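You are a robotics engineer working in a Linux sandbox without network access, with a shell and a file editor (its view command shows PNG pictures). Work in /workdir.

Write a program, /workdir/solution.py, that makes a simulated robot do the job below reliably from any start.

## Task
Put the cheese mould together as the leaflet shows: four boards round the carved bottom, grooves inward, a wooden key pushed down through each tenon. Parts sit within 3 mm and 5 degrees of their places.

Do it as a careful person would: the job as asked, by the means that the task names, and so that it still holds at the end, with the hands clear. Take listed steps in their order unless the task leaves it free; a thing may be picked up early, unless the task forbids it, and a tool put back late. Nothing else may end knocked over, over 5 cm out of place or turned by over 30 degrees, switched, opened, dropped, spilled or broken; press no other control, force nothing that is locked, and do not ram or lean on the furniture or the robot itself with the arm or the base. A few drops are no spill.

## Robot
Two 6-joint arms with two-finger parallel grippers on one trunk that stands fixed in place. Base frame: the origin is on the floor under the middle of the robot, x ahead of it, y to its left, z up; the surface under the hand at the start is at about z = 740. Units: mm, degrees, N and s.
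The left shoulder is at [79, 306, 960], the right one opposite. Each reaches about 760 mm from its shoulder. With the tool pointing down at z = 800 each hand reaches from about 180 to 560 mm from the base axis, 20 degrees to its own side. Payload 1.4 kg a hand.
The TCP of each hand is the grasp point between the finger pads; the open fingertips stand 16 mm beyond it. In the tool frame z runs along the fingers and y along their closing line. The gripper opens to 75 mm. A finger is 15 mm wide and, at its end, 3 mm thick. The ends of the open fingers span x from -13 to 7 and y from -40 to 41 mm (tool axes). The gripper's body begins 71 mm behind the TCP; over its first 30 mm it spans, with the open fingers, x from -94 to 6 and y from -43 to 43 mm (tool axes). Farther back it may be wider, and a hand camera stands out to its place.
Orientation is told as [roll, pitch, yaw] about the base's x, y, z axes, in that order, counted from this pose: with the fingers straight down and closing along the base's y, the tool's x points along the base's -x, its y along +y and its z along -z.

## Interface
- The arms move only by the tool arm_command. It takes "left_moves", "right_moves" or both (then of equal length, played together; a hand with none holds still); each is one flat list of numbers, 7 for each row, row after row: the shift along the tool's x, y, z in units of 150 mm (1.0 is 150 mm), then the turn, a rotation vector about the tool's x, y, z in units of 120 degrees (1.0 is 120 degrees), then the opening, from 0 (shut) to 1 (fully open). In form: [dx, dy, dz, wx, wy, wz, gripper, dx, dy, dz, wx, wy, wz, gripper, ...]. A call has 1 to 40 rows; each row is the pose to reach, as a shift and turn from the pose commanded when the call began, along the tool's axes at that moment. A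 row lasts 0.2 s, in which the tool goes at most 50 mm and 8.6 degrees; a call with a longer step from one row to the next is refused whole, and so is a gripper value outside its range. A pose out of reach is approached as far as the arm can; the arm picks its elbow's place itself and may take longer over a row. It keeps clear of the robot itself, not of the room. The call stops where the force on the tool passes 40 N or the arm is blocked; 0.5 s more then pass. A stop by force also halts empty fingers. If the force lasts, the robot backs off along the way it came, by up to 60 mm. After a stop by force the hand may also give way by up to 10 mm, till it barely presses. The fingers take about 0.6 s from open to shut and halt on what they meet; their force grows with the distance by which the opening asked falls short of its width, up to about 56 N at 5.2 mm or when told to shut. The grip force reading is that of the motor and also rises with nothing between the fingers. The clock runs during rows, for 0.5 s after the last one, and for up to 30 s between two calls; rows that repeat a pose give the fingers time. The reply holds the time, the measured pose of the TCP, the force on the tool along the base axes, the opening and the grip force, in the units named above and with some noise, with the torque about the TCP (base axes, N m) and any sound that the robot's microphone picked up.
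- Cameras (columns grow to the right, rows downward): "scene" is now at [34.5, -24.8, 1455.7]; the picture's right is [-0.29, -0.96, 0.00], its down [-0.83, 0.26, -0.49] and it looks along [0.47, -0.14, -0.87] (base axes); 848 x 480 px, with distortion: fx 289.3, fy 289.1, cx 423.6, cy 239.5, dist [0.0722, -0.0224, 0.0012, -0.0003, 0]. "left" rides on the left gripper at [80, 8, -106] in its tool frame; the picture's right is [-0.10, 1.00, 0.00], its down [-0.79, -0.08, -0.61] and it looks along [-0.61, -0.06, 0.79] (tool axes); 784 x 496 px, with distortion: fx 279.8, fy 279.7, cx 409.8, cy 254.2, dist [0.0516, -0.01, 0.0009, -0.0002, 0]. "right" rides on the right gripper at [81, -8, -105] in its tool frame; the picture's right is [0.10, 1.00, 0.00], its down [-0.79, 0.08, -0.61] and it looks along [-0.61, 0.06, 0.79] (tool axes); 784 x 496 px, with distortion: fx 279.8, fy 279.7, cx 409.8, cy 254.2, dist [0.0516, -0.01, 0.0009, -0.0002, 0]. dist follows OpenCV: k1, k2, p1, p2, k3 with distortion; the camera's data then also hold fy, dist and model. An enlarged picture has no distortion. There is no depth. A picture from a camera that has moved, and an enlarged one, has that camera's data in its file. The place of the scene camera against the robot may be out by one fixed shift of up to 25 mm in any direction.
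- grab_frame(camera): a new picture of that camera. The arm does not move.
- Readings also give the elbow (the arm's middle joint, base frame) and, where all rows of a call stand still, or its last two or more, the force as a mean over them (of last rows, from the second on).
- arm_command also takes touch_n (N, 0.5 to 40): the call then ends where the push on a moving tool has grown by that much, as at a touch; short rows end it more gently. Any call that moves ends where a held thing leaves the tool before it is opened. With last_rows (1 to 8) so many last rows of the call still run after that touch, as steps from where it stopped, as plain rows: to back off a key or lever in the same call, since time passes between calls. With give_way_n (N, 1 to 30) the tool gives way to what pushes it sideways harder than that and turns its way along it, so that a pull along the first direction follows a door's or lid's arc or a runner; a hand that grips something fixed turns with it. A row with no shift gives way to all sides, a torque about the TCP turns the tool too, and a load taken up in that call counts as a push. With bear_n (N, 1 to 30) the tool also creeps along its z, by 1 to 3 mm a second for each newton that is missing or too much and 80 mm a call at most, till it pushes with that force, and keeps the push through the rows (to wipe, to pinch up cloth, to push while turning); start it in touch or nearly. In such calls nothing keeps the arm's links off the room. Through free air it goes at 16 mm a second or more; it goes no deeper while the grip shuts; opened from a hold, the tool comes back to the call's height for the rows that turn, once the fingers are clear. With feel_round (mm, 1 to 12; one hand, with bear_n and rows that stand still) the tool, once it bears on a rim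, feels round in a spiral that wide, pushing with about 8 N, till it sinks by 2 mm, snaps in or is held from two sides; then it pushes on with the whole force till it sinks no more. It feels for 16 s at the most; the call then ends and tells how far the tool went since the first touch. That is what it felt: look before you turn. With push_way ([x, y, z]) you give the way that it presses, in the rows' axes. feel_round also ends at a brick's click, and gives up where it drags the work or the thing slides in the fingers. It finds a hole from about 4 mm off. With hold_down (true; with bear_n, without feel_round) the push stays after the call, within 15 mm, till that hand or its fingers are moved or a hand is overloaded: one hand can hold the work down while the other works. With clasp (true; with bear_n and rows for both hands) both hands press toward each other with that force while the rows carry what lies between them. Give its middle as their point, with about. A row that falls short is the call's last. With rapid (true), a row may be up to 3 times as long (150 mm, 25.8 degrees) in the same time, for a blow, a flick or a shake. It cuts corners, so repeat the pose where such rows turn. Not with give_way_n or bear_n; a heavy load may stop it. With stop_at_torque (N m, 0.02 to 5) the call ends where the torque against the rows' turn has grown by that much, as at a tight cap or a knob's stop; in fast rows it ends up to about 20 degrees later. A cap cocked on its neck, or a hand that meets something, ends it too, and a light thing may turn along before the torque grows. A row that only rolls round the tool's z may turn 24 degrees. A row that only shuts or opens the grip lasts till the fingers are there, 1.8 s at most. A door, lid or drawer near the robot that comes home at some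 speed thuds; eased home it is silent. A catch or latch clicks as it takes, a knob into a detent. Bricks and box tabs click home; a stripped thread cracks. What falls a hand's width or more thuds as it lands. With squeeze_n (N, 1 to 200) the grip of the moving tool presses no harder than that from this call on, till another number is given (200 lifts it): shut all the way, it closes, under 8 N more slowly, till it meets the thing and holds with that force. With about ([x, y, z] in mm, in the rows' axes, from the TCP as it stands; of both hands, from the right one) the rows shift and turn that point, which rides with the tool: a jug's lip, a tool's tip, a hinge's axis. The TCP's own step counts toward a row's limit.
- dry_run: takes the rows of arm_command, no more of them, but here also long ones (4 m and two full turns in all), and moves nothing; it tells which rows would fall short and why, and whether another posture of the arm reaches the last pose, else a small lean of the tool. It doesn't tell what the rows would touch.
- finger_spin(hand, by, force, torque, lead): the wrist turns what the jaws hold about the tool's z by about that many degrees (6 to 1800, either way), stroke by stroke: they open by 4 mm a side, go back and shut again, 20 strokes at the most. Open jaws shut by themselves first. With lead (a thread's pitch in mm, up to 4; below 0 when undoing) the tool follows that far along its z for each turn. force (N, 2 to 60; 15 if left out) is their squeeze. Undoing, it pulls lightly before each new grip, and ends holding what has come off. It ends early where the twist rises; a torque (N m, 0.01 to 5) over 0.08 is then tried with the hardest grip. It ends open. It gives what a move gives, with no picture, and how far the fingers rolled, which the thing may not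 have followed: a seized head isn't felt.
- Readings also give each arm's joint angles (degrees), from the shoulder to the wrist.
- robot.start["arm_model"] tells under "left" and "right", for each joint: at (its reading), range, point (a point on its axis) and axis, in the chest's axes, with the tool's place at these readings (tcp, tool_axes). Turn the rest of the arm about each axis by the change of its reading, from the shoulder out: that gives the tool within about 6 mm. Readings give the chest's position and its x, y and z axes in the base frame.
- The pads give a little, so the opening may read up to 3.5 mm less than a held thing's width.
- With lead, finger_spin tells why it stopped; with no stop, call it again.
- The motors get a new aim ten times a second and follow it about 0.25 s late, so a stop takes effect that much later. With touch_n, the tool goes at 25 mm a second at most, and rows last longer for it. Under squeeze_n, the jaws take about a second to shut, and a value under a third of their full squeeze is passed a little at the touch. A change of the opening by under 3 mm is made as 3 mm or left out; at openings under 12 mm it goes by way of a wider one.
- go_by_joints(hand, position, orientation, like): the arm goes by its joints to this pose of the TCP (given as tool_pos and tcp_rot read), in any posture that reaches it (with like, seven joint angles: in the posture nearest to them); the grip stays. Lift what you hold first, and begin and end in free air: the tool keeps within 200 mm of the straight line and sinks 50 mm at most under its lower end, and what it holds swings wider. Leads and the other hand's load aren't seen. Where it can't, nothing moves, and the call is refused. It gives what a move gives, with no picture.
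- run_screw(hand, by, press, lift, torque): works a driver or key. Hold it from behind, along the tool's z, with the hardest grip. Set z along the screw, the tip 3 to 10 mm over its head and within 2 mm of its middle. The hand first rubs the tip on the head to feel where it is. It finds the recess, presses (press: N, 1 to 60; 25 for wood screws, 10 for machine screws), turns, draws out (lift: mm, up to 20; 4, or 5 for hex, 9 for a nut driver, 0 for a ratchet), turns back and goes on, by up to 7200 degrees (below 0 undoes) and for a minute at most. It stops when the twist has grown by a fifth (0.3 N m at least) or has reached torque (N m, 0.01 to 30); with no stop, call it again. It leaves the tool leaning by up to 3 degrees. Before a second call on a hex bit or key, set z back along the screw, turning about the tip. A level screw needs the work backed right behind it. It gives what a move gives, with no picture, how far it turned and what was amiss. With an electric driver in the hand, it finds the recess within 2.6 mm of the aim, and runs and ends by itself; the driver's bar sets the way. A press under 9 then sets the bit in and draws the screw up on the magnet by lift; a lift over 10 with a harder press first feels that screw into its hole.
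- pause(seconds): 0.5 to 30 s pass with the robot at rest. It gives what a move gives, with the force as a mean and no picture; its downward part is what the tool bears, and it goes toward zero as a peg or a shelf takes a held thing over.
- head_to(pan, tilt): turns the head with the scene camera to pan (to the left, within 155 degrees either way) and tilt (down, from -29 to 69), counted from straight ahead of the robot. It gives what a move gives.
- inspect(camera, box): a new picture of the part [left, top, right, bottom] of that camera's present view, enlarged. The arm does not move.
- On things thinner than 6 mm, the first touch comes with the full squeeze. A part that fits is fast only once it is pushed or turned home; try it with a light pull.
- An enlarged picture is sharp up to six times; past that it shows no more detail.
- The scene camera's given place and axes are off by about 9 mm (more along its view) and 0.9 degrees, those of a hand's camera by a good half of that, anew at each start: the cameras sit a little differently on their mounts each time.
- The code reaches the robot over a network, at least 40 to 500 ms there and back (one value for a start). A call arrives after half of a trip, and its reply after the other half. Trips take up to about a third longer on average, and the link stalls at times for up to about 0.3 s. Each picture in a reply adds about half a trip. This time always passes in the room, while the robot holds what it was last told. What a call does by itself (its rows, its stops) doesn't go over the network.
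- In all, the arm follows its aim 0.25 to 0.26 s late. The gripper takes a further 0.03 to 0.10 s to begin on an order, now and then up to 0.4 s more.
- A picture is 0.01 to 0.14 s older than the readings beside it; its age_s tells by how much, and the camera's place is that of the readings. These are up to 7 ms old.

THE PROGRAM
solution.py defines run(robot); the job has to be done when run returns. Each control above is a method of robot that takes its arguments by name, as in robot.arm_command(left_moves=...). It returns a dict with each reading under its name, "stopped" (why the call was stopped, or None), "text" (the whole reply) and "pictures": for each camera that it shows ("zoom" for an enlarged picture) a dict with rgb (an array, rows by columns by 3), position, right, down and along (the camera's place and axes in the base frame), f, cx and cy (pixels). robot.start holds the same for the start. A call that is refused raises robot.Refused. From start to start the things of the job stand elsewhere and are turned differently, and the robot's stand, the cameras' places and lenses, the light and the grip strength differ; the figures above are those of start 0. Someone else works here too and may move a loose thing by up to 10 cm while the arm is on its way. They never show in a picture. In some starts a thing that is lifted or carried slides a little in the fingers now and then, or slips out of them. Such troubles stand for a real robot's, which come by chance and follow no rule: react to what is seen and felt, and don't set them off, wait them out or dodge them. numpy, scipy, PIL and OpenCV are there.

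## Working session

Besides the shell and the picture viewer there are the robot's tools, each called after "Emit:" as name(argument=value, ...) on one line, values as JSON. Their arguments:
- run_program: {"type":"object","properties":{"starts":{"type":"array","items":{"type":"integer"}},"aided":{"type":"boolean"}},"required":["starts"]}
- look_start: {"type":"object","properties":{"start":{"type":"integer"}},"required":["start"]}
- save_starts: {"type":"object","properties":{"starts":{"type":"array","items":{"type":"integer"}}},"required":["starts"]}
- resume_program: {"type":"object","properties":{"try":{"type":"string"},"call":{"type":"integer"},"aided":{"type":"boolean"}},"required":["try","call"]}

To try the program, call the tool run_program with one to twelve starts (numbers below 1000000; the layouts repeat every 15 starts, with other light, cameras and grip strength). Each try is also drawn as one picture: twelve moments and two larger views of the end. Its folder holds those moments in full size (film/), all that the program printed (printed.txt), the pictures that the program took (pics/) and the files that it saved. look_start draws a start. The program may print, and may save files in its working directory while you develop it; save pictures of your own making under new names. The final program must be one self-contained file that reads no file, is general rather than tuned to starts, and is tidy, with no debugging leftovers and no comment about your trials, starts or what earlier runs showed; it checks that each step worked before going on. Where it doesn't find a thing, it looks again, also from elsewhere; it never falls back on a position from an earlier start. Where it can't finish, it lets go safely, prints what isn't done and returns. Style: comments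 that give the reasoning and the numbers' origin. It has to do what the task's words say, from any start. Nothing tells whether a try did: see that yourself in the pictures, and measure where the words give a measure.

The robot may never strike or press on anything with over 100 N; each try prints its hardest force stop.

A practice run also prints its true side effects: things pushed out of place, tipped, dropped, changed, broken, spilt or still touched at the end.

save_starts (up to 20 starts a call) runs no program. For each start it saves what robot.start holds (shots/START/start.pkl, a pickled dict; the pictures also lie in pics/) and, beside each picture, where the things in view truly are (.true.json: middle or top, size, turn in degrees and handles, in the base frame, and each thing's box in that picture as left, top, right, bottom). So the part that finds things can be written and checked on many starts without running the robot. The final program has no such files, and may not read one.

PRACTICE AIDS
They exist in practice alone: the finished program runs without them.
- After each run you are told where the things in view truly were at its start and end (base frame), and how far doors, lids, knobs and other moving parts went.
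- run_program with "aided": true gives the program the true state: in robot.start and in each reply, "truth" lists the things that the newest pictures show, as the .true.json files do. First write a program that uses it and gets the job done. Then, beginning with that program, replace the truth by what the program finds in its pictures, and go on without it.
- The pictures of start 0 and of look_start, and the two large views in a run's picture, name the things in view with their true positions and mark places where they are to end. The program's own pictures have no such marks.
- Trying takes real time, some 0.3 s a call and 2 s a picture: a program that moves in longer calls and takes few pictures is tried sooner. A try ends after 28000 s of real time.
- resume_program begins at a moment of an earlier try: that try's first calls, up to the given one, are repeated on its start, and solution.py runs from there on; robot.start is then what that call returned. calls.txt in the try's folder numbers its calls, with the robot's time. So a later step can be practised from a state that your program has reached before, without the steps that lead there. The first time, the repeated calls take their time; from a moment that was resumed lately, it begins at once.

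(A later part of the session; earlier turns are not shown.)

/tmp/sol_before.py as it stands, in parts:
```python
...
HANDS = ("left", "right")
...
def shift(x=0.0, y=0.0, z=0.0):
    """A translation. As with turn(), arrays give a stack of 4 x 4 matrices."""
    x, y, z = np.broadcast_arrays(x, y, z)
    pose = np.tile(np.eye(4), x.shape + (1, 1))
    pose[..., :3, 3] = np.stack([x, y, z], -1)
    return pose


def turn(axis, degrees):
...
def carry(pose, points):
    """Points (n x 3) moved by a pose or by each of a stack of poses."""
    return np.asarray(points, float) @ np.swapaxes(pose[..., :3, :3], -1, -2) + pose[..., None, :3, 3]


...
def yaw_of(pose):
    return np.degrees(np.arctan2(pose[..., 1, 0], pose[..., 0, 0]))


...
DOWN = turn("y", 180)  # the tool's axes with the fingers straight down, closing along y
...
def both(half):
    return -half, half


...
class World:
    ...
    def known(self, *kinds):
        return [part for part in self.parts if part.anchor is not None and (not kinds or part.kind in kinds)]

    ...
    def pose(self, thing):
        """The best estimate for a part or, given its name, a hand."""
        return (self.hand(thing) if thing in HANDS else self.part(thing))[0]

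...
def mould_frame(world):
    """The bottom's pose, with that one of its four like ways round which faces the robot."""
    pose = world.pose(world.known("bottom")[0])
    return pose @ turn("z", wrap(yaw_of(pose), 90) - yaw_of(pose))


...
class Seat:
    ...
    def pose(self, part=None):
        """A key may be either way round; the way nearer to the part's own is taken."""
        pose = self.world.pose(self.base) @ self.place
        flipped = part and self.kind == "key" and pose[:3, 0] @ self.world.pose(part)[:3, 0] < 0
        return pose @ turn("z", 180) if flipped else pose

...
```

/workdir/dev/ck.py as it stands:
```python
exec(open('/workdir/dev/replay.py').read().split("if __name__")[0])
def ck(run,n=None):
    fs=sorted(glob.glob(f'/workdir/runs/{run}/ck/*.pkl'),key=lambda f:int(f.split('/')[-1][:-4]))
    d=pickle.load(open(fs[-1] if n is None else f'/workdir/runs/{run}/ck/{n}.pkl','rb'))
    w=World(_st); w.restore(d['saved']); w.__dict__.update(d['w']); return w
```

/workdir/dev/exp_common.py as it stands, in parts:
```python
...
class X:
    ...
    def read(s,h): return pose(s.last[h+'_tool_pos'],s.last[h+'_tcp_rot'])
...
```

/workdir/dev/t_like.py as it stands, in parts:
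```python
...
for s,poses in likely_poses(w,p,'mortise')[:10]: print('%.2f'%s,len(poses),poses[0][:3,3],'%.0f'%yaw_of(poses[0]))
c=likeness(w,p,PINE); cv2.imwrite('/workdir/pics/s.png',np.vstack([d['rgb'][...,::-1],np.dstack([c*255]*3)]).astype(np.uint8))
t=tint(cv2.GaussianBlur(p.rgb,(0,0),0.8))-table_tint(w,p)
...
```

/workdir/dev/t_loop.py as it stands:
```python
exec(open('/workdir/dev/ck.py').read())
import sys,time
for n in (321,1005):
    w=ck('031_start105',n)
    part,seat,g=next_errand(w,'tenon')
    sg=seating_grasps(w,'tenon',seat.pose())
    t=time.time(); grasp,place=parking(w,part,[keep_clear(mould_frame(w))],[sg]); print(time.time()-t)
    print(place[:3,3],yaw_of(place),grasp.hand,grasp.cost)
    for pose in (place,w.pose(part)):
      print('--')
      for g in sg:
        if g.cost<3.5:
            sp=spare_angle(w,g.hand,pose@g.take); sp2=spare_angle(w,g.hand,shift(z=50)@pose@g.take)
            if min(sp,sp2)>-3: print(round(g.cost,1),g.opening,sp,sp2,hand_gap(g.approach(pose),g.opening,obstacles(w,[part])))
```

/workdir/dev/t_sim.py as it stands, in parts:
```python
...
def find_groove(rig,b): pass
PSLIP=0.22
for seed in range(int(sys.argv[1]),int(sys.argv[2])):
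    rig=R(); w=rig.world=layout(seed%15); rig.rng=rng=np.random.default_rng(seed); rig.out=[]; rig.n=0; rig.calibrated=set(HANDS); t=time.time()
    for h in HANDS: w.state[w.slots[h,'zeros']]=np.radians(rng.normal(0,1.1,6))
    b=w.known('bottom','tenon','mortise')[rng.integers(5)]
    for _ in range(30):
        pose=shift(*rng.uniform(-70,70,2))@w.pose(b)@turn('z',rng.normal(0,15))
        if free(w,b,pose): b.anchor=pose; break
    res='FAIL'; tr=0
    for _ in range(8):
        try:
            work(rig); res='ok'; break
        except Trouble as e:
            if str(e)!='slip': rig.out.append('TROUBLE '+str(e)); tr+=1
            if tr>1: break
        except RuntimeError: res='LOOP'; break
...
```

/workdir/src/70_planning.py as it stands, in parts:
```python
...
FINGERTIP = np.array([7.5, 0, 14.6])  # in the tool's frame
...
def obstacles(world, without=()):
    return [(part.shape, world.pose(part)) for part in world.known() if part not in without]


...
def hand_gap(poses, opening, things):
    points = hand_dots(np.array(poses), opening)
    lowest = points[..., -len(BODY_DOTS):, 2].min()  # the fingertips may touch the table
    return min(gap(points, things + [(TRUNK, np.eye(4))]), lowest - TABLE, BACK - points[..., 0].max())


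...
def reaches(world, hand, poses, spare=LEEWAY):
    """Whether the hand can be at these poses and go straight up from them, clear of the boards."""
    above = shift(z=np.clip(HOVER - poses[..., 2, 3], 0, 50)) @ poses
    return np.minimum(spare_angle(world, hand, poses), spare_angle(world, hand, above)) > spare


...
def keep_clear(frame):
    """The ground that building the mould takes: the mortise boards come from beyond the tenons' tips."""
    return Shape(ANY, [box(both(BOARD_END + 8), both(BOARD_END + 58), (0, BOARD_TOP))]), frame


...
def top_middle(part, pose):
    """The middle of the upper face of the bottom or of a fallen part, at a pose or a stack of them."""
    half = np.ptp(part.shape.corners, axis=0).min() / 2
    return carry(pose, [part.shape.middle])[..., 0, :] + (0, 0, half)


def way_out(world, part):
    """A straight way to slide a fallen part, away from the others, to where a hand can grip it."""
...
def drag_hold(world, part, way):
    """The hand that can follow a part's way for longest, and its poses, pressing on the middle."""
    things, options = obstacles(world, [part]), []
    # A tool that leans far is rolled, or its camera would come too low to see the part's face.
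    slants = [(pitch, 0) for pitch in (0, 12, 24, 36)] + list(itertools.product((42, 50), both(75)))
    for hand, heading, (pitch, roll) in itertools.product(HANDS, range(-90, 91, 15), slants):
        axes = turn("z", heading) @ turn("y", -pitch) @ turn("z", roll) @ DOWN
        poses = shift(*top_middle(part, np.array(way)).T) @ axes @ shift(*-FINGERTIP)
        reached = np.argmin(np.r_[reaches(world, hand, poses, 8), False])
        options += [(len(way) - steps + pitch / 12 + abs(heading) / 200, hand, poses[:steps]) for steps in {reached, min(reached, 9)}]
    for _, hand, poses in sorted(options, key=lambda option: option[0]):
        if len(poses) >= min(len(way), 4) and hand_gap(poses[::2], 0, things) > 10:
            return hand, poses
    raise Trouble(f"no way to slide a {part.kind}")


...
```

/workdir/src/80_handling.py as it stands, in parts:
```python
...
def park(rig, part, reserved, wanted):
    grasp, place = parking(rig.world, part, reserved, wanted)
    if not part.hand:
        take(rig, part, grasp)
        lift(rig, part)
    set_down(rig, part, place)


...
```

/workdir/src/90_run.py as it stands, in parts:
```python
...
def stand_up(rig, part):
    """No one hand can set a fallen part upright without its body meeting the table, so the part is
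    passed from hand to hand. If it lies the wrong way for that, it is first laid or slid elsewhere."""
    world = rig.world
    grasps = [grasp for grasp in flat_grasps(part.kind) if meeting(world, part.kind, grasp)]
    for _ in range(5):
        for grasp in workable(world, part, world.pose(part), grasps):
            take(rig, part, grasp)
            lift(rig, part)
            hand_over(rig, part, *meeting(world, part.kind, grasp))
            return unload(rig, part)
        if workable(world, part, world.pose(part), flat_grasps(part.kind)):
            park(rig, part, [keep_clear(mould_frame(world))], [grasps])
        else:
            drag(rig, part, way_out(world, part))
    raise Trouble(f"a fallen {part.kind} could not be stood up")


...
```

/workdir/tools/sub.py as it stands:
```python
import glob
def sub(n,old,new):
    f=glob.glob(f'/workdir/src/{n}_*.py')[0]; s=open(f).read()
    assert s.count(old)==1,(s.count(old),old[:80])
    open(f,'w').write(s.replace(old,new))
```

```bash
cd /workdir; cat > /tmp/e1.py <<'E'
exec(open('/workdir/tools/sub.py').read())
sub(90,'''            park(rig, part, [keep_clear(mould_frame(world))], [grasps])
''','''            park(rig, part, [], [grasps])
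''')
E
python3 /tmp/e1.py; python3 dev/t_sim.py 243 244 v;  cat > /tmp/dbg.py <<'E'
import sys; sys.argv=['x','182','183']
src=open('/workdir/dev/t_sim.py').read().replace("PSLIP=0.22","""PSLIP=0.22
_su=stand_up
def stand_up(rig,part):
    w=rig.world
    print([(p.kind,w.pose(p)[:2,3].round(),round(yaw_of(w.pose(p)))) for p in w.known()], top_middle(part,w.pose(part)))
    way=way_out(w,part); print(top_middle(part,way[-1]),len(way))
    way=[w.pose(part),*way]; things=obstacles(w,[part])
    slants = [(pitch, 0) for pitch in (0, 12, 24, 36)] + list(itertools.product((42, 50), both(75)))
    for hand, heading, (pitch, roll) in itertools.product(HANDS, range(-90, 91, 15), slants):
        axes = turn("z", heading) @ turn("y", -pitch) @ turn("z", roll) @ DOWN
        poses = shift(*top_middle(part, np.array(way)).T) @ axes @ shift(*-FINGERTIP)
        reached = np.argmin(np.r_[reaches(w, hand, poses, 8), False])
        if reached: print(hand,heading,pitch,roll,reached,hand_gap(poses[:reached:2],0,things).round(),hand_gap(poses[:4],0,things).round(),hand_gap(poses[:1],0,things).round())
    sys.exit()
""")
exec(src)
E
python3 /tmp/dbg.py
```

```text
243 ok takes 14 troubles 0 t3 y-6 take ml(c1.9 p12 l0 o38); >350,210,180; drag b; take tr(c0.2 p0 l0 o38); SEATED; take tr(c2.6 p0 l14 o57); SEATED; take ml(c0.9 p0 l0 o38); SLIPflat 313,229; take ml(c0.0 p0 l90 o75); >336,182,-150; take ml(c3.6 p0 l90 o75); over; >320,-240,-15; take mr(c0.9 p0 l0 o38); SEATED; take mr(c1.0 p12 l0 o38); >320,-180,180; take ml(c3.3 p0 l14 o57); SEATED; take kr(c0.0 p0 l0 o30); SEATED; take kl(c0.0 p0 l0 o30); SEATED; take kr(c1.0 p0 l4 o30); SEATED; take kl(c2.0 p0 l8 o30); SEATED
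[('bottom', array([348.,   3.]), -1), ('tenon', array([624., -44.]), 75), ('tenon', array([415.,   2.]), 89), ('mortise', array([319., 210.]), 165), ('mortise', array([ 512., -223.]), 13), ('holder', array([ 532., -295.]), 0), ('holder', array([532., 295.]), 0), ('key', array([ 502., -295.]), 90), ('key', array([ 562., -295.]), 90), ('key', array([502., 295.]), 90), ('key', array([562., 295.]), 90)] [593.50918241 -36.13424453 758.        ]
[510.37074365  11.86575547 758.        ] 8
left -60 42 -75 9 0.0 5.0 31.0
left -60 50 -75 9 0.0 0.0 21.0
left -60 50 75 9 0.0 0.0 21.0
left -45 42 -75 9 0.0 10.0 32.0
left -45 42 75 9 0.0 0.0 24.0
left -45 50 -75 9 0.0 0.0 19.0
left -45 50 75 9 0.0 0.0 10.0
left -30 42 -75 9 0.0 19.0 39.0
left -30 42 75 9 0.0 0.0 24.0
left -30 50 -75 9 0.0 5.0 26.0
left -30 50 75 9 0.0 0.0 7.0
left -15 42 -75 9 0.0 22.0 39.0
left -15 42 75 9 0.0 14.0 39.0
left -15 50 -75 9 0.0 7.0 27.0
left -15 50 75 9 0.0 1.0 20.0
left 0 42 75 9 0.0 21.0 39.0
left 0 50 -75 9 0.0 5.0 22.0
left 0 50 75 9 0.0 6.0 27.0
right -15 50 75 9 0.0 1.0 20.0
right 0 36 0 9 0.0 0.0 12.0
right 0 42 -75 9 0.0 21.0 39.0
right 0 42 75 9 0.0 21.0 39.0
right 0 50 -75 9 0.0 5.0 22.0
right 0 50 75 9 0.0 6.0 27.0
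right 15 36 0 9 0.0 0.0 11.0
right 15 42 -75 9 0.0 9.0 29.0
right 15 42 75 9 0.0 23.0 39.0
right 15 50 -75 9 0.0 0.0 11.0
right 15 50 75 9 0.0 7.0 27.0
right 30 36 0 9 0.0 2.0 27.0
right 30 42 -75 9 0.0 0.0 23.0
right 30 42 75 9 0.0 15.0 37.0
right 30 50 -75 9 0.0 0.0 7.0
right 30 50 75 9 0.0 2.0 24.0
right 45 36 0 9 0.0 17.0 46.0
right 45 42 -75 9 0.0 0.0 23.0
right 45 42 75 9 0.0 5.0 19.0
right 45 50 -75 9 0.0 0.0 8.0
right 45 50 75 9 0.0 0.0 7.0
right 60 36 0 9 1.0 20.0 20.0
right 60 42 -75 9 1.0 14.0 34.0
right 60 42 75 9 0.0 4.0 13.0
right 60 50 -75 9 0.0 5.0 17.0
right 60 50 75 9 0.0 0.0 1.0
```

```bash
cd /workdir; cat > /tmp/e1.py <<'E'
exec(open('/workdir/tools/sub.py').read())
sub(70,'''        options += [(len(way) - steps + pitch / 12 + abs(heading) / 200, hand, poses[:steps]) for steps in {reached, min(reached, 9)}]
''','''        options += [(len(way) - steps + pitch / 12 + abs(heading) / 200, hand, poses[:steps])
                    for steps in {reached, min(reached, 9), min(reached, 5)}]
''')
E
python3 /tmp/e1.py; export OMP_NUM_THREADS=1 OPENBLAS_NUM_THREADS=1; python3 dev/t_sim.py 182 183 v; sed -i 's/for _ in range(8):/for _ in range(14):/' dev/t_sim.py; sed -i 's/\[keep_clear(mould_frame(w))\]/[]/' dev/t_loop.py; python3 dev/t_loop.py; (timeout 540 python3 dev/t_sim.py 500 700 > /tmp/sim_a.txt 2>&1 &) ; timeout 540 python3 dev/t_sim.py 700 900 > /tmp/sim_b.txt 2>&1; cat /tmp/sim_a.txt /tmp/sim_b.txt | wc -l;  cat /tmp/sim_a.txt /tmp/sim_b.txt | grep -E "FAIL|LOOP|TROUBLE|Error" | cut -c1-1200; cat /tmp/sim_a.txt /tmp/sim_b.txt | awk '{print $4}' | sort -n | uniq -c | tr '\n' ';'
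```

```text
182 ok takes 16 troubles 0 t4 y3 take ml(c0.0 p0 l0 o38); >320,210,165; drag b; take tr(c2.6 p0 l14 o57); SLIP 282,80; take tl(c0.7 p0 l0 o38); >380,330,120; take tl(c0.2 p0 l0 o38); SEATED; take tr(c5.6 p0 l21 o66); SLIPflat 594,-36; drag t; take tr(c3.0 p36 l54 o75); >351,-202,105; take tr(c0.0 p0 l90 o75); over; >530,120,90; take tl(c0.2 p0 l0 o38); SEATED; take ml(c0.9 p0 l0 o38); SEATED; take mr(c0.9 p0 l0 o38); SEATED; take kr(c0.0 p0 l0 o30); SEATED; take kr(c0.0 p0 l0 o30); SEATED; take kl(c0.0 p0 l0 o30); SEATED; take kl(c0.0 p0 l0 o30); SEATED
0.24432826042175293
[320.  90. 740.] -14.999999999999996 left 0.16666666666666666
--
0.2 38.0 28.13388909433185 19.44656411027904 19.8756918317764
1.2 29.0 28.13388909433185 19.44656411027904 24.16115567604134
0.8 47.5058087856015 41.19774253665597 32.61010188914456 14.422565385851994
1.8 38.5058087856015 41.19774253665597 32.61010188914456 18.58260524264007
0.8 47.5058087856015 11.271101110251639 3.0303553977914497 8.899011653104905
1.8 38.5058087856015 11.271101110251639 3.0303553977914497 12.820665247412336
2.6 56.869907856774084 50.80536146632063 44.785980456402164 4.261757085345326
1.2 38.0 35.34530958966374 26.61740965526267 21.604225098487692
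2.2 29.0 35.34530958966374 26.61740965526267 21.604225098487692
1.8 47.5058087856015 46.250977289469105 39.4962956704045 14.205842315218222
2.8 38.5058087856015 46.250977289469105 39.4962956704045 18.146960027116506
1.8 47.5058087856015 21.106224996232072 12.007433935190036 13.260327075837928
2.8 38.5058087856015 21.106224996232072 12.007433935190036 16.670631731642057
--
0.24098467826843262
[320.  90. 740.] -14.999999999999996 left 0.16666666666666666
--
0.2 38.0 28.171770609506574 19.484445625453773 20.800756628737208
1.2 29.0 28.171770609506574 19.484445625453773 25.002286954645133
0.8 47.5058087856015 41.2356240518307 32.647983404319284 13.558988339525703
1.8 38.5058087856015 41.2356240518307 32.647983404319284 17.66561866548133
0.8 47.5058087856015 11.419072788013995 3.1335791127980883 9.55035538068386
1.8 38.5058087856015 11.419072788013995 3.1335791127980883 13.605331546829639
2.6 56.869907856774084 50.850646796883225 44.82386197157689 3.3152111225246905
1.2 38.0 35.38319110483847 26.655291170437394 21.604225098487692
2.2 29.0 35.38319110483847 26.655291170437394 21.604225098487692
1.8 47.5058087856015 46.2962626200317 39.534177185579225 13.198565133345365
2.8 38.5058087856015 46.2962626200317 39.534177185579225 17.408496094586933
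1.8 47.5058087856015 21.144106511406804 12.045315450364768 13.6599896237259
2.8 38.5058087856015 21.144106511406804 12.045315450364768 17.210270377048342
--
381
530 FAIL takes 0 troubles 2 t3 y-47 TROUBLE no way to move a tenon; TROUBLE no way to move a tenon
552 FAIL takes 9 troubles 2 t6 y-11 take mr(c0.0 p0 l0 o38); SLIPflat 311,92; take ml(c0.0 p0 l90 o75); over; >380,60,120; take mr(c0.0 p0 l0 o38); >320,-210,15; drag b; take tl(c0.2 p0 l0 o38); SEATED; take tr(c1.2 p12 l0 o38); SLIP 517,-98; take tr(c1.2 p12 l0 o38); SEATED; take ml(c0.9 p0 l0 o38); SLIPflat 319,201; take ml(c0.0 p0 l90 o75); over; SLIPflat 375,-135; TROUBLE no way to slide a mortise; TROUBLE no way to slide a mortise
735 FAIL takes 7 troubles 2 t2 y-52 drag b; take tr(c0.2 p0 l0 o38); SEATED; take tl(c3.8 p36 l6 o48); >530,-90,135; take tr(c0.2 p0 l0 o38); SEATED; take ml(c0.9 p0 l0 o38); SEATED; take mr(c10.7 p12 l27 o75); SLIPflat 634,-447; drag m; TROUBLE no way to slide a mortise; TROUBLE no way to slide a mortise
788 FAIL takes 4 troubles 2 t2 y-1 take tr(c1.0 p0 l0 o38); >380,-300,90; drag b; take tr(c1.2 p12 l0 o38); SEATED; take tl(c2.6 p0 l14 o57); SLIPflat 569,215; TROUBLE no way to slide a tenon; TROUBLE no way to slide a tenon
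      1 0;      1 4;      1 7;     14 9;     41 10;     62 11;     46 12;     54 13;     35 14;     34 15;     27 16;     24 17;     12 18;      9 19;     10 20;      3 21;      2 22;      4 23;      1 24;
```

```bash
cd /workdir; cat dev/plot.py | head -30; cat > /tmp/dbg.py <<'E'
import sys; seeds=sys.argv[1:]; ims=[]
import numpy as np, cv2
src=open('/workdir/dev/t_sim.py').read()
for s in seeds:
    sys.argv=['x',s,str(int(s)+1)]
    exec(src)
    im=np.full((560,1300,3),255,np.uint8)
    for p in w.known():
        for sol in p.shape.solids:
            q=carry(w.pose(p),sol); px=np.c_[650-q[:,1],730-q[:,0]].astype(np.int32)
            cv2.fillConvexPoly(im,cv2.convexHull(px),{'bottom':(0,200,200),'tenon':(0,0,200),'mortise':(0,160,220),'holder':(0,100,100),'key':(0,0,0)}[p.kind])
    cv2.putText(im,s,(10,40),0,1.2,(0,0,0),2); ims.append(cv2.resize(im,None,fx=.6,fy=.6,interpolation=cv2.INTER_AREA))
cv2.imwrite('/workdir/pics/s.png',np.vstack([np.hstack(ims[:2]),np.hstack(ims[2:])]))
E
python3 /tmp/dbg.py 530 552 735 788 | cut -c1-100
```

```text
def scatter_grid(panels,cols,name,w=260,h=220):
    rows=(len(panels)+cols-1)//cols
    im=np.full((rows*h,cols*w,3),255,np.uint8)
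    for k,(x,y,c,title,xl,yl) in enumerate(panels):
        ox,oy=(k%cols)*w,(k//cols)*h
        P=lambda a,b:(int(ox+10+(a-xl[0])/(xl[1]-xl[0])*(w-20)),int(oy+h-10-(b-yl[0])/(yl[1]-yl[0])*(h-30)))
        cv2.rectangle(im,P(xl[0],yl[0]),P(xl[1],yl[1]),(0,0,0)); cv2.line(im,P(xl[0],0),P(xl[1],0),(190,190,190)); cv2.line(im,P(0,yl[0]),P(0,yl[1]),(190,190,190))
        for a,b,cc in zip(x,y,c): cv2.circle(im,P(np.clip(a,*xl),np.clip(b,*yl)),2,[(200,0,0),(0,0,220),(0,150,0)][int(cc)%3],-1)
        cv2.putText(im,title,(ox+10,oy+14),0,0.42,(0,0,0))
    cv2.imwrite(name,im)
530 FAIL takes 0 troubles 2 t3 y-47 TROUBLE no way to move a tenon; TROUBLE no way to move a tenon
552 FAIL takes 9 troubles 2 t6 y-11 take mr(c0.0 p0 l0 o38); SLIPflat 311,92; take ml(c0.0 p0 l90 o7
735 FAIL takes 7 troubles 2 t2 y-52 drag b; take tr(c0.2 p0 l0 o38); SEATED; take tl(c3.8 p36 l6 o48
788 FAIL takes 4 troubles 2 t2 y-1 take tr(c1.0 p0 l0 o38); >380,-300,90; drag b; take tr(c1.2 p12 l
```

View /workdir/pics/s.png

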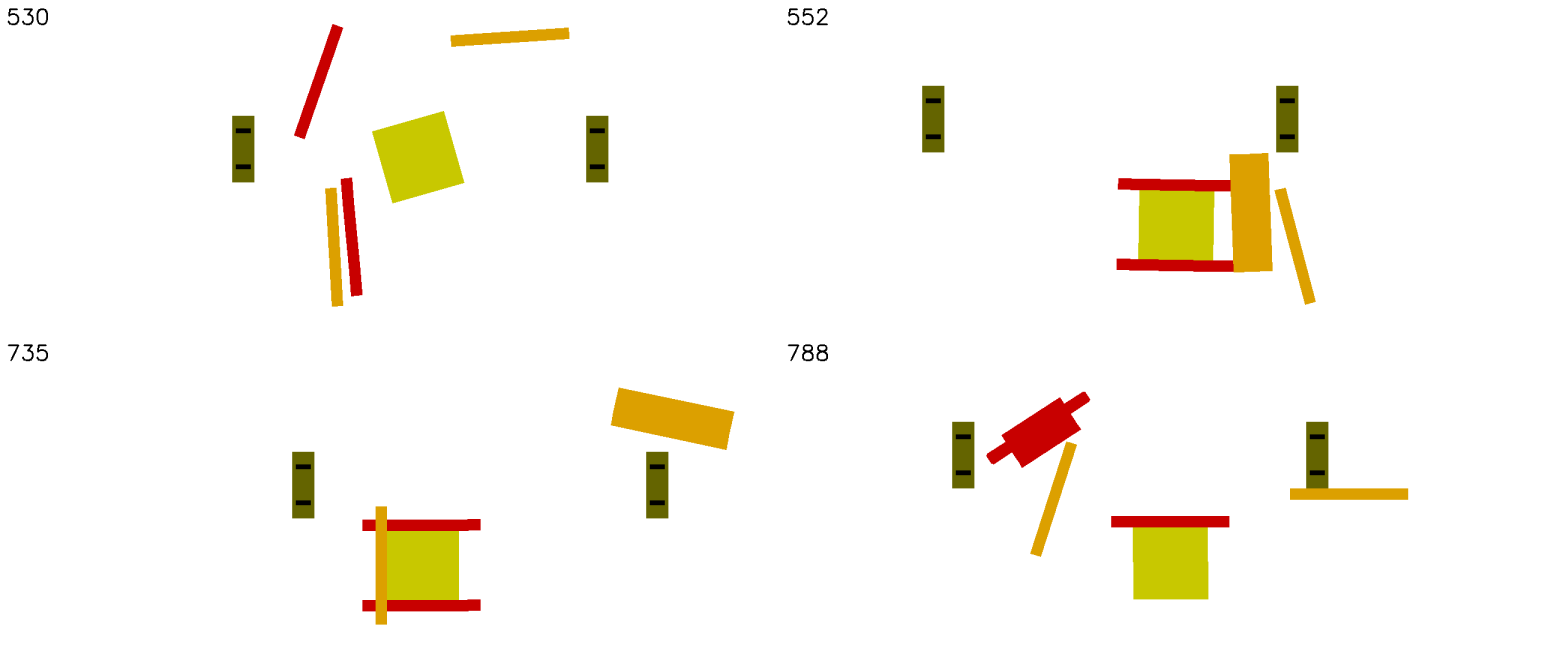

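```bash
cd /workdir; ls runs | wc -l; ls runs | cut -d_ -f1 | uniq -c | tr '\n' ' '; for f in runs/*/log.txt; do if grep -q "left the tool" $f; then echo "== $f"; grep -n -B4 "left the tool" $f | grep -v pic | cut -c1-150; fi; done | head -150
```

```text
106
      1 002       1 003       1 004       1 005       1 006       1 007       3 008      12 009       2 010       3 011       3 012       2 013       2 014       3 015       4 016       4 017       2 018       2 019       6 020       8 021       1 022      12 023       1 024       1 025      12 026       2 027       1 028      12 029       1 030       1 031 == runs/027_start97/log.txt
91-  mv right 21 t121 [319.1 -209.6 902.2] lag [-2.4 -0.2 -2.8] F [1.0 1.1 -0.4] w 17.6  
94-  mv right 7 t125 [324.5 -207.7 842.7] lag [-1.3 -0.6 -2.3] F [-0.2 0.4 -0.6] w 0.0  
95:TROUBLE the right arm stopped: stopped in row 5 (right hand): the held thing left the tool; the commanded pose is now the measured one in set_down
== runs/029_start100/log.txt
129-  mv left 4 t165 [588.5 199.6 828.5] lag [-1.7 0.6 -9.4] F [8.1 -0.8 -2.0] w 17.5  
131-SEAT_TENON_BOARD tenon1@[593.0 186.8 779.7] [418.4 10.7 740.0]
132-  mv left 4 t169 [563.8 201.7 906.9] lag [-0.1 -0.3 -1.7] F [0.4 -1.6 0.0] w 0.0  
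133:TROUBLE the left arm stopped: stopped in row 4 (left hand): the held thing left the tool; the commanded pose is now the measured one in seat_tenon
== runs/029_start104/log.txt
207-  mv left 2 t327 [319.8 305.6 786.0] lag [0.5 1.0 0.4] F [0.5 -0.2 1.6] w 17.5  
208-LIFT tenon1@[318.6 300.5 740.0]
209-  mv left 4 t330 [317.6 305.5 828.6] lag [-0.5 0.6 -1.5] F [-0.3 -0.1 -1.5] w 0.0  
210:TROUBLE the left arm stopped: stopped in row 4 (left hand): the held thing left the tool; the commanded pose is now the measured one in lift
== runs/029_start105/log.txt
189-SEAT_TENON_BOARD tenon1@[554.9 -94.4 774.0] [417.8 -58.6 740.0]
190-  mv right 1 t238 [555.0 -99.9 825.7] lag [-3.3 -1.3 -8.8] F [-5.0 -2.4 -2.3] w 17.3  
191-  mv right 4 t241 [543.2 -105.8 912.2] lag [0.1 -0.5 0.9] F [-2.5 -1.8 -1.1] w 0.0  
192:TROUBLE the right arm stopped: stopped in row 4 (right hand): the held thing left the tool; the commanded pose is now the measured one in seat_ten
== runs/029_start111/log.txt
140-SET_DOWN mortise4@[413.8 70.5 772.2]
141-  mv right 1 t133 [386.6 69.8 825.0] lag [-3.4 -3.3 -9.5] F [2.7 1.5 -3.0] w 17.7  
142-  mv right 4 t136 [380.2 61.9 897.6] lag [-0.3 -0.2 -1.5] F [-2.3 -1.0 -0.9] w 0.0  
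143:TROUBLE the right arm stopped: stopped in row 4 (right hand): the held thing left the tool; the commanded pose is now the measured one in set_down
--
458-SEAT_MORTISE_BOARD mortise4@[316.8 -211.8 767.3] [351.4 -77.5 740.0]
459-  mv right 4 t503 [292.6 -218.1 832.1] lag [-1.0 -0.7 -1.4] F [1.0 0.6 -0.8] w 0.0  
460:TROUBLE the right arm stopped: stopped in row 1 (right hand): the held thing left the tool; the commanded pose is now the measured one in seat_mor
== runs/030_start100/log.txt
611-  mv right 2 t832 [571.7 -287.6 802.1] lag [1.5 1.0 3.5] F [-2.2 -0.6 0.6] w 6.2  
612-  >> held off [0.4 0.0 0.5][0.0 0.1 0.0]
613-LIFT key10@[572.4 -288.1 741.7]
614-  mv right 4 t834 [566.7 -288.8 838.3] lag [-0.3 0.2 -0.7] F [-1.6 0.3 -0.9] w 0.0  
615:TROUBLE the right arm stopped: stopped in row 4 (right hand): the held thing left the tool; the commanded pose is now the measured one in lift
== runs/031_start105/log.txt
1370-SET_DOWN tenon1@[380.6 268.3 755.6]
1371-  mv left 4 t1466 [373.8 273.0 830.6] lag [-0.6 0.4 -2.2] F [1.5 -0.6 -1.0] w 0.0  
1372:TROUBLE the left arm stopped: stopped in row 1 (left hand): the held thing left the tool; the commanded pose is now the measured one in set_down
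--
1816-  mv left 2 t1830 [377.0 272.8 786.2] lag [0.3 0.6 2.5] F [-0.2 0.3 1.1] w 17.3  
1817-  >> held off [0.4 0.0 0.2][0.0 0.1 0.0]
1818-LIFT tenon1@[381.0 270.5 740.0]
1819-  mv left 4 t1832 [374.4 272.9 825.5] lag [-0.5 0.4 -2.0] F [-1.4 -0.2 -0.3] w 0.0  
1820:TROUBLE the left arm stopped: stopped in row 4 (left hand): the held thing left the tool; the commanded pose is now the measured one in lift
--
2987-  mv left 4 t2807 [375.2 271.5 824.4] lag [-1.3 1.2 -3.5] F [0.4 -0.1 -2.5] w 17.3  
2989-SET_DOWN tenon1@[378.9 270.2 778.1]
2990-  mv left 4 t2809 [375.0 272.2 907.5] lag [-0.7 0.6 -2.1] F [-1.4 0.3 -1.3] w 0.0  
2991:TROUBLE the left arm stopped: stopped in row 4 (left hand): the held thing left the tool; the commanded pose is now the measured one in set_down
```

```bash
cd /workdir; for d in runs/02[0-9]_start* runs/03*; do p=$d/printed.txt; [ -f $p ] && grep -H "Looking again" $p | cut -c1-170; done | sed 's/runs\///; s/printed.txt://' | grep -v "would not stay" | head -70; ls runs/026_start90
```

```text
020_start45/in set_down pic 132: Looking again: the right arm stopped: row 2 (row 2: the arm can't take that pose from this posture; short by 10.0 mm and
020_start46/in seat_mortise_board pic 127: Looking again: a tenon is not where it was.
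020_start48/Looking again: no hand can take a key to its seat.
020_start48/Looking again: no hand can take a key to its seat.
020_start48/Looking again: no hand can take a key to its seat.
020_start48/Looking again: no hand can take a key to its seat.
020_start48/Looking again: no hand can take a key to its seat.
020_start50/in set_down pic 143: Looking again: the right arm stopped: row 15 (row 15: joint 4 at its end (1 is at the shoulder); short by 2.0 mm and 4.0
020_start50/in take pic 237: Looking again: a bottom is not where it was.
020_start50/in survey pic 253: Looking again: not all parts were found.
020_start50/in survey pic 268: Looking again: not all parts were found.
020_start50/in survey pic 283: Looking again: not all parts were found.
020_start54/in calibrate pic 27: Looking again: a key is not where it was.
020_start54/in calibrate pic 40: Looking again: a key is not where it was.
020_start54/in calibrate pic 53: Looking again: a key is not where it was.
020_start54/in take pic 168: Looking again: a mortise is not where it was.
020_start54/in take pic 179: Looking again: the right arm stopped: row 10 (row 10: joint 4 at its end (1 is at the shoulder); short by 7.0 mm and 1.0 deg
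021_start65/in take pic 135: Looking again: a key is not where it was.
021_start65/in take pic 148: Looking again: a key is not where it was.
021_start65/in take pic 161: Looking again: a key is not where it was.
021_start65/in take pic 174: Looking again: a key is not where it was.
021_start65/in take pic 187: Looking again: a key is not where it was.
021_start67/in spin pic 46: Looking again: a bottom is not where it was.
021_start70/in seat_key pic 232: Looking again: a key would not go into its hole.
021_start71/in seat_key pic 183: Looking again: the left arm stopped: stopped in row 3 (left hand): the force on the tool passed its limit at 41 N (the r
021_start71/in seat_key pic 239: Looking again: a key would not go into its hole.
021_start71/in seat_key pic 272: Looking again: a key would not go into its hole.
021_start72/in drag pic 35: Looking again: no way to move the bottom.
021_start72/in drag pic 46: Looking again: no way to move the bottom.
021_start72/in drag pic 57: Looking again: no way to move the bottom.
021_start72/in drag pic 68: Looking again: no way to move the bottom.
021_start72/in drag pic 79: Looking again: no way to move the bottom.
027_start97/in survey pic 19: Looking again: the left arm stopped: row 17 (row 17: joint 4 at its end (1 is at the shoulder); short by 22.0 mm and 2.0 de
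027_start97/in set_down pic 51: Looking again: the right arm stopped: stopped in row 5 (right hand): the held thing left the tool; the commanded pose is 
029_start100/in seat_tenon_board pic 55: Looking again: the left arm stopped: stopped in row 4 (left hand): the held thing left the tool; the commanded p
029_start100/in park pic 67: Looking again: no way to move a tenon.
029_start100/in park pic 78: Looking again: no way to move a tenon.
029_start100/in park pic 89: Looking again: no way to move a tenon.
029_start100/in park pic 100: Looking again: no way to move a tenon.
029_start100/in park pic 111: Looking again: no way to move a tenon.
029_start100/in park pic 122: Looking again: no way to move a tenon.
029_start100/in park pic 133: Looking again: no way to move a tenon.
029_start100/in park pic 144: Looking again: no way to move a tenon.
029_start100/in park pic 155: Looking again: no way to move a tenon.
029_start100/in park pic 166: Looking again: no way to move a tenon.
029_start100/in park pic 177: Looking again: no way to move a tenon.
029_start100/in park pic 188: Looking again: no way to move a tenon.
029_start100/in park pic 199: Looking again: no way to move a tenon.
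029_start104/in lift pic 80: Looking again: the left arm stopped: stopped in row 4 (left hand): the held thing left the tool; the commanded pose is now t
029_start105/in seat_tenon_board pic 78: Looking again: the right arm stopped: stopped in row 4 (right hand): the held thing left the tool; the commanded
029_start105/in park pic 91: Looking again: no way to move a tenon.
029_start105/in park pic 102: Looking again: no way to move a tenon.
029_start105/in park pic 113: Looking again: no way to move a tenon.
029_start105/in park pic 124: Looking again: no way to move a tenon.
029_start105/in park pic 135: Looking again: no way to move a tenon.
029_start105/in park pic 146: Looking again: no way to move a tenon.
029_start105/in park pic 157: Looking again: no way to move a tenon.
029_start105/in park pic 168: Looking again: no way to move a tenon.
029_start105/in park pic 179: Looking again: no way to move a tenon.
029_start105/in park pic 190: Looking again: no way to move a tenon.
029_start105/in park pic 201: Looking again: no way to move a tenon.
029_start105/in park pic 212: Looking again: no way to move a tenon.
029_start105/in park pic 223: Looking again: no way to move a tenon.
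029_start106/in seat_tenon_board pic 88: Looking again: a tenon board would not go over the bottom's edge.
029_start107/in seat_tenon_board pic 71: Looking again: a tenon board would not go over the bottom's edge.
029_start108/in drag pic 65: Looking again: a bottom is not where it was.
029_start111/in set_down pic 66: Looking again: the right arm stopped: stopped in row 4 (right hand): the held thing left the tool; the commanded pose is
029_start111/in seat_mortise_board pic 190: Looking again: the right arm stopped: stopped in row 1 (right hand): the held thing left the tool; the comman
029_start99/in take pic 125: Looking again: the right arm stopped: row 11 (row 11: joint 4 at its end (1 is at the shoulder); short by 2.0 mm and 7.0 deg
030_start100/in lift pic 216: Looking again: the right arm stopped: stopped in row 4 (right hand): the held thing left the tool; the commanded pose is no
ck
dump
ov
```

```bash
cd /workdir; cat src/10_geometry.py; sed -n 75,200p src/20_shapes.py; cat tools/build.py
```

```text
import contextlib
import itertools
from dataclasses import dataclass, replace

import cv2
import numpy as np
from scipy.ndimage import gaussian_filter1d
from scipy.spatial import ConvexHull
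from scipy.spatial.transform import Rotation

# Lengths are in mm and angles in degrees; twists (shift, rotation vector) are in mm and radians.
TABLE = 740.0
HANDS = ("left", "right")
SIDE = {"left": 1, "right": -1}
OTHER = {"left": "right", "right": "left"}


class Trouble(Exception):
    """A step did not go as planned; the table has to be looked over again."""


# ---------------------------------------------------------------- rigid motions

def shift(x=0.0, y=0.0, z=0.0):
    """A translation. As with turn(), arrays give a stack of 4 x 4 matrices."""
    x, y, z = np.broadcast_arrays(x, y, z)
    pose = np.tile(np.eye(4), x.shape + (1, 1))
    pose[..., :3, 3] = np.stack([x, y, z], -1)
    return pose


def turn(axis, degrees):
    angle = np.radians(degrees)
    i, j = {"x": (1, 2), "y": (2, 0), "z": (0, 1)}[axis]
    pose = np.tile(np.eye(4), np.shape(angle) + (1, 1))
    pose[..., i, i] = pose[..., j, j] = np.cos(angle)
    pose[..., j, i], pose[..., i, j] = np.sin(angle), -np.sin(angle)
    return pose


def on_table(x, y, yaw):
    return shift(x, y, TABLE) @ turn("z", yaw)


def inv(pose):
    back = np.array(pose)
    back[..., :3, :3] = np.swapaxes(pose[..., :3, :3], -1, -2)
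    back[..., :3, 3:] = -back[..., :3, :3] @ pose[..., :3, 3:]
    return back


def carry(pose, points):
    """Points (n x 3) moved by a pose or by each of a stack of poses."""
    return np.asarray(points, float) @ np.swapaxes(pose[..., :3, :3], -1, -2) + pose[..., None, :3, 3]


def from_twist(twist):
    pose = shift(*twist[:3])
    pose[:3, :3] = Rotation.from_rotvec(twist[3:]).as_matrix()
    return pose


def to_twist(pose):
    return np.r_[pose[:3, 3], Rotation.from_matrix(pose[:3, :3]).as_rotvec()]


def adjoint(pose):
    """Maps a twist in the pose's own axes to one about the base origin."""
    matrix = np.zeros((6, 6))
    matrix[:3, :3] = matrix[3:, 3:] = pose[:3, :3]
    matrix[:3, 3:] = np.cross(pose[:3, 3], pose[:3, :3].T).T
    return matrix


def apart(a, b):
    """Distance and angle between two poses."""
    twist = to_twist(inv(a) @ b)
    return np.linalg.norm(twist[:3]), np.degrees(np.linalg.norm(twist[3:]))


def yaw_of(pose):
    return np.degrees(np.arctan2(pose[..., 1, 0], pose[..., 0, 0]))


def wrap(angle, period=360.0):
    return (angle + period / 2) % period - period / 2


DOWN = turn("y", 180)  # the tool's axes with the fingers straight down, closing along y


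# ---------------------------------------------------------------- the arms
# Link sizes and joint ranges as robot.start["arm_model"] gives them. The joints are: swing,
# shoulder, elbow, wrist pitch (these three about parallel axes), wrist lean, roll.

SHOULDER_OUT, UPPER_ARM, FOREARM, WRIST_LINK = 20.0, 264.0, (-60.0, 245.0), 74.0
WRIST_TO_TCP = (44.0, 0.0, 166.3)
ELBOW_STRAIGHT = np.degrees(np.arctan2(-FOREARM[0], FOREARM[1]))
JOINT_LOW = np.array([-148, -88, ELBOW_STRAIGHT, -88, -88, -118])
JOINT_HIGH = np.array([148, 118, 175, 88, 88, 118])
JOINT_AXES = "zyyyxz"
LINKS = [shift(SHOULDER_OUT), shift(z=UPPER_ARM), shift(FOREARM[0], 0, FOREARM[1]),
         shift(z=WRIST_LINK), shift(), shift(*WRIST_TO_TCP)]


def arm_base(hand):
    return np.array([60.0, 300.0 * SIDE[hand], 960.0])


def forward(hand, angles):
    """The frames of the six joints, then the tool's."""
    pose, frames = shift(*arm_base(hand)), []
    for axis, angle, link in zip(JOINT_AXES, angles, LINKS):
        frames.append(pose @ turn(axis, angle))
        pose = frames[-1] @ link
    return frames + [pose]


def inverse(hand, pose):
    """Joint angles, elbow up, for a pose or a stack of them. Too far gives a straight elbow."""
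    wrist = pose[..., :3, 3] - pose[..., :3, :3] @ WRIST_TO_TCP - arm_base(hand)
    swing = np.degrees(np.arctan2(wrist[..., 1], wrist[..., 0]))
    axes = turn("z", -swing) @ pose
    pitch = np.arctan2(axes[..., 0, 2], axes[..., 2, 2]) % (2 * np.pi)
    lean = -np.arcsin(np.clip(axes[..., 1, 2], -1, 1))
    roll = np.arctan2(axes[..., 1, 0], axes[..., 1, 1])
    out = np.hypot(wrist[..., 0], wrist[..., 1]) - SHOULDER_OUT - WRIST_LINK * np.sin(pitch)
    up = wrist[..., 2] - WRIST_LINK * np.cos(pitch)
    fore = np.hypot(*FOREARM)
    bend = np.arccos(np.clip((out ** 2 + up ** 2 - UPPER_ARM ** 2 - fore ** 2) / (2 * UPPER_ARM * fore), -1, 1))
    shoulder = np.arctan2(out, up) - np.arctan2(fore * np.sin(bend), UPPER_ARM + fore * np.cos(bend))
    elbow = bend + np.radians(ELBOW_STRAIGHT)
    rest = np.degrees(np.stack([shoulder, elbow, pitch - shoulder - elbow, lean, roll], -1))
    return np.concatenate([swing[..., None], rest], -1)


def leeway(hand, pose, errors):
    """Degrees left to the nearest joint limit. The last 20 degrees of the elbow gain only
    8 mm of reach, so they count as spent."""
    angles = inverse(hand, pose) - errors
    return np.minimum(angles - JOINT_LOW - [0, 0, 20, 0, 0, 0], JOINT_HIGH - angles).min(-1)
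        for planes in self.planes:
            slope = rays[near] @ planes[:, :3].T + 1e-12
            crossing = -(planes[:, :3] @ eye + planes[:, 3]) / slope
            entries = np.where(slope < 0, crossing, -np.inf)
            entry, leave = entries.max(1), np.where(slope > 0, crossing, np.inf).min(1)
            hit = (entry < leave) & (entry > 0) & (entry < depth[near] - 1e-6)
            depth[near[hit]] = entry[hit]
            # Faces that lie in one plane get one number.
            face[near[hit]] = np.round(planes @ (701, 307, 101, 10))[entries[hit].argmax(1)]
        return depth, face


def grooved(half_length):
    floor = BOARD_FACE - GROOVE_DEPTH
    profile = [(-BOARD_FACE, 0), (BOARD_FACE, 0), (BOARD_FACE, GROOVE_Z[0]), (floor, GROOVE_Z[0]),
               (floor, GROOVE_Z[1]), (BOARD_FACE, GROOVE_Z[1]), (BOARD_FACE, BOARD_TOP), (-BOARD_FACE, BOARD_TOP)]
    edges = prism(*[[(x, y, z) for y, z in profile] for x in both(half_length)])
    marks = [edge for petal in petals(*BOARD_STAR) for edge in ring([(u, -BOARD_FACE, STAR_Z + v) for u, v in petal])]
    solids = [box(both(half_length), both(BOARD_FACE), (0, GROOVE_Z[0])),
              box(both(half_length), (-BOARD_FACE, floor), GROOVE_Z),
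              box(both(half_length), both(BOARD_FACE), (GROOVE_Z[1], BOARD_TOP))]
    return solids, edges, marks


def tenon_board():
    solids, edges, marks = grooved(SHOULDER)
    low, high = TENON_Z
    for end in (1, -1):
        # The tenon is as thick as the board; only the top and underside of its tip are chamfered.
        root, bevel, tip = [[(end * x, y, z) for y, z in rectangle(both(BOARD_FACE), (low + cut, high - cut))]
                            for x, cut in ((SHOULDER, 0), (BOARD_END - 3.2, 0), (BOARD_END, 2.7))]
        edges += [ring(root)[0], ring(root)[2]] + ring(tip) + list(zip(root, bevel)) + list(zip(bevel, tip))
        marks += ring([(end * x, y, high) for x, y in rectangle(KEY_HOLE_X, both(KEY_HOLE_Y))])
        solids.append(np.array(root + bevel + tip))
    return Shape(RED, solids, edges, marks)


def mortise_board():
    solids, edges, marks = grooved(BOARD_END)
    for end, y in itertools.product((1, -1), both(BOARD_FACE)):
        marks += ring([(end * x, y, z) for x, z in rectangle(MORTISE_X, MORTISE_Z)])
    return Shape(PINE, solids, edges, marks)


def carved_bottom():
    square = rectangle(both(PLATE_EDGE), both(PLATE_EDGE))
    edges = prism(*[[(x, y, z) for x, y in square] for z in PLATE_Z])
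    marks = [edge for petal in petals(*PLATE_STAR) for edge in ring([(x, y, PLATE_Z[1]) for x, y in petal])]
    return Shape(PINE, [box(both(PLATE_EDGE), both(PLATE_EDGE), PLATE_Z)], edges, marks)


def wooden_key():
    half = [(2.0, 0), (4.0, 6.0), (4.0, KEY_NECK), (8.7, KEY_NECK), (12.0, KEY_TOP)]
    outline = half + [(-x, z) for x, z in half[::-1]]
    solids = [np.array([(sign * x, y, z) for x, z in piece for sign in (1, -1) for y in both(KEY_FACE)])
              for piece in (half[:3], half[3:])]
    return Shape(DARK, solids, prism(*[[(x, y, z) for x, z in outline] for y in both(KEY_FACE)]))


def key_holder():
    x, y, z = HOLDER_SIZE
    edges = prism(*[[(u, v, w) for u, v in rectangle(both(x), both(y))] for w in (0, z)])
    return Shape(OCHRE, [box(both(x), both(y), (0, z))], edges)


def finger(sign):
    """One finger in tool axes, with its pad at y = 0; its outline was fitted to the hand cameras'
    pictures at several openings."""
    tip, heel, back = (7.2, 0, 14.2), (-4.8, -0.5, 11.6), (-38.5, 1.4, -26.5)
    nail, knee, cheek = (8.0, 2.65, 14.8), (8.0, 7.6, -13.0), (8.1, 20.8, -44.8)
    end = np.array([tip, heel, nail, knee, (-4.8, 2.65, 11.6), (7.2, 0, -13), (-26.5, 0, -13), (-26.5, 7.6, -13)])
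    root = np.vstack([box((-26.5, 8), (0, 7.6), (-13,)), box((-72, 9), (0, 28), (-64,))])
    edges = np.array([(tip, heel), (heel, back), (tip, nail), (nail, knee), (knee, cheek)])
    return Shape(GREY, [end * (1, sign, 1), root * (1, sign, 1)], edges * (1, sign, 1))


SHAPES = {"bottom": carved_bottom(), "tenon": tenon_board(), "mortise": mortise_board(),
          "key": wooden_key(), "holder": key_holder()}
FINGERS = {sign: finger(sign) for sign in (1, -1)}
# The rest of the robot is only roughed out, on the large side: the fingers as other cameras see
# them, the gripper's body, the wrist, the hand camera with its stalk, and the two long links in
# their joints' frames.
ROUGH_FINGERS = {sign: Shape(ANY, [(solid[:, None] + box(both(3), both(1), both(3))).reshape(-1, 3) for solid in shape.solids])
                 for sign, shape in FINGERS.items()}
PALM = Shape(ANY, [box((-98, 12), both(52), (-115, -60)), box((-85, -3), both(41), (-280, -115))])
CAMERA_MOUNT = Shape(ANY, [box((62, 106), both(28), (-136, -92)), box((-10, 80), both(20), (-160, -105))])
ARM_LINKS = {1: Shape(ANY, [box(both(50), both(55), (0, 320))]),
             2: Shape(ANY, [box((-115, 10), both(60), (-55, 290))])}
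TRUNK = Shape(ANY, [box((-200, 165), both(435), (600, 865))])


def hand_bodies(pose, opening, fingers):
    return [(fingers[sign], pose @ shift(y=sign * opening / 2)) for sign in (1, -1)] + [(PALM, pose), (CAMERA_MOUNT, pose)]
"""build.py [extra dev files...]: concatenates src/*.py (+ extras) into solution.py"""
import glob,sys
extra=sys.argv[1:]
s=''.join(open(f).read() for f in sorted(glob.glob('/workdir/src/*.py')))
for f in extra: s+='\n\n'+open(f).read()
open('/workdir/solution.py','w').write(s)
compile(s,'solution.py','exec'); print(len(s.splitlines()),'lines')
```

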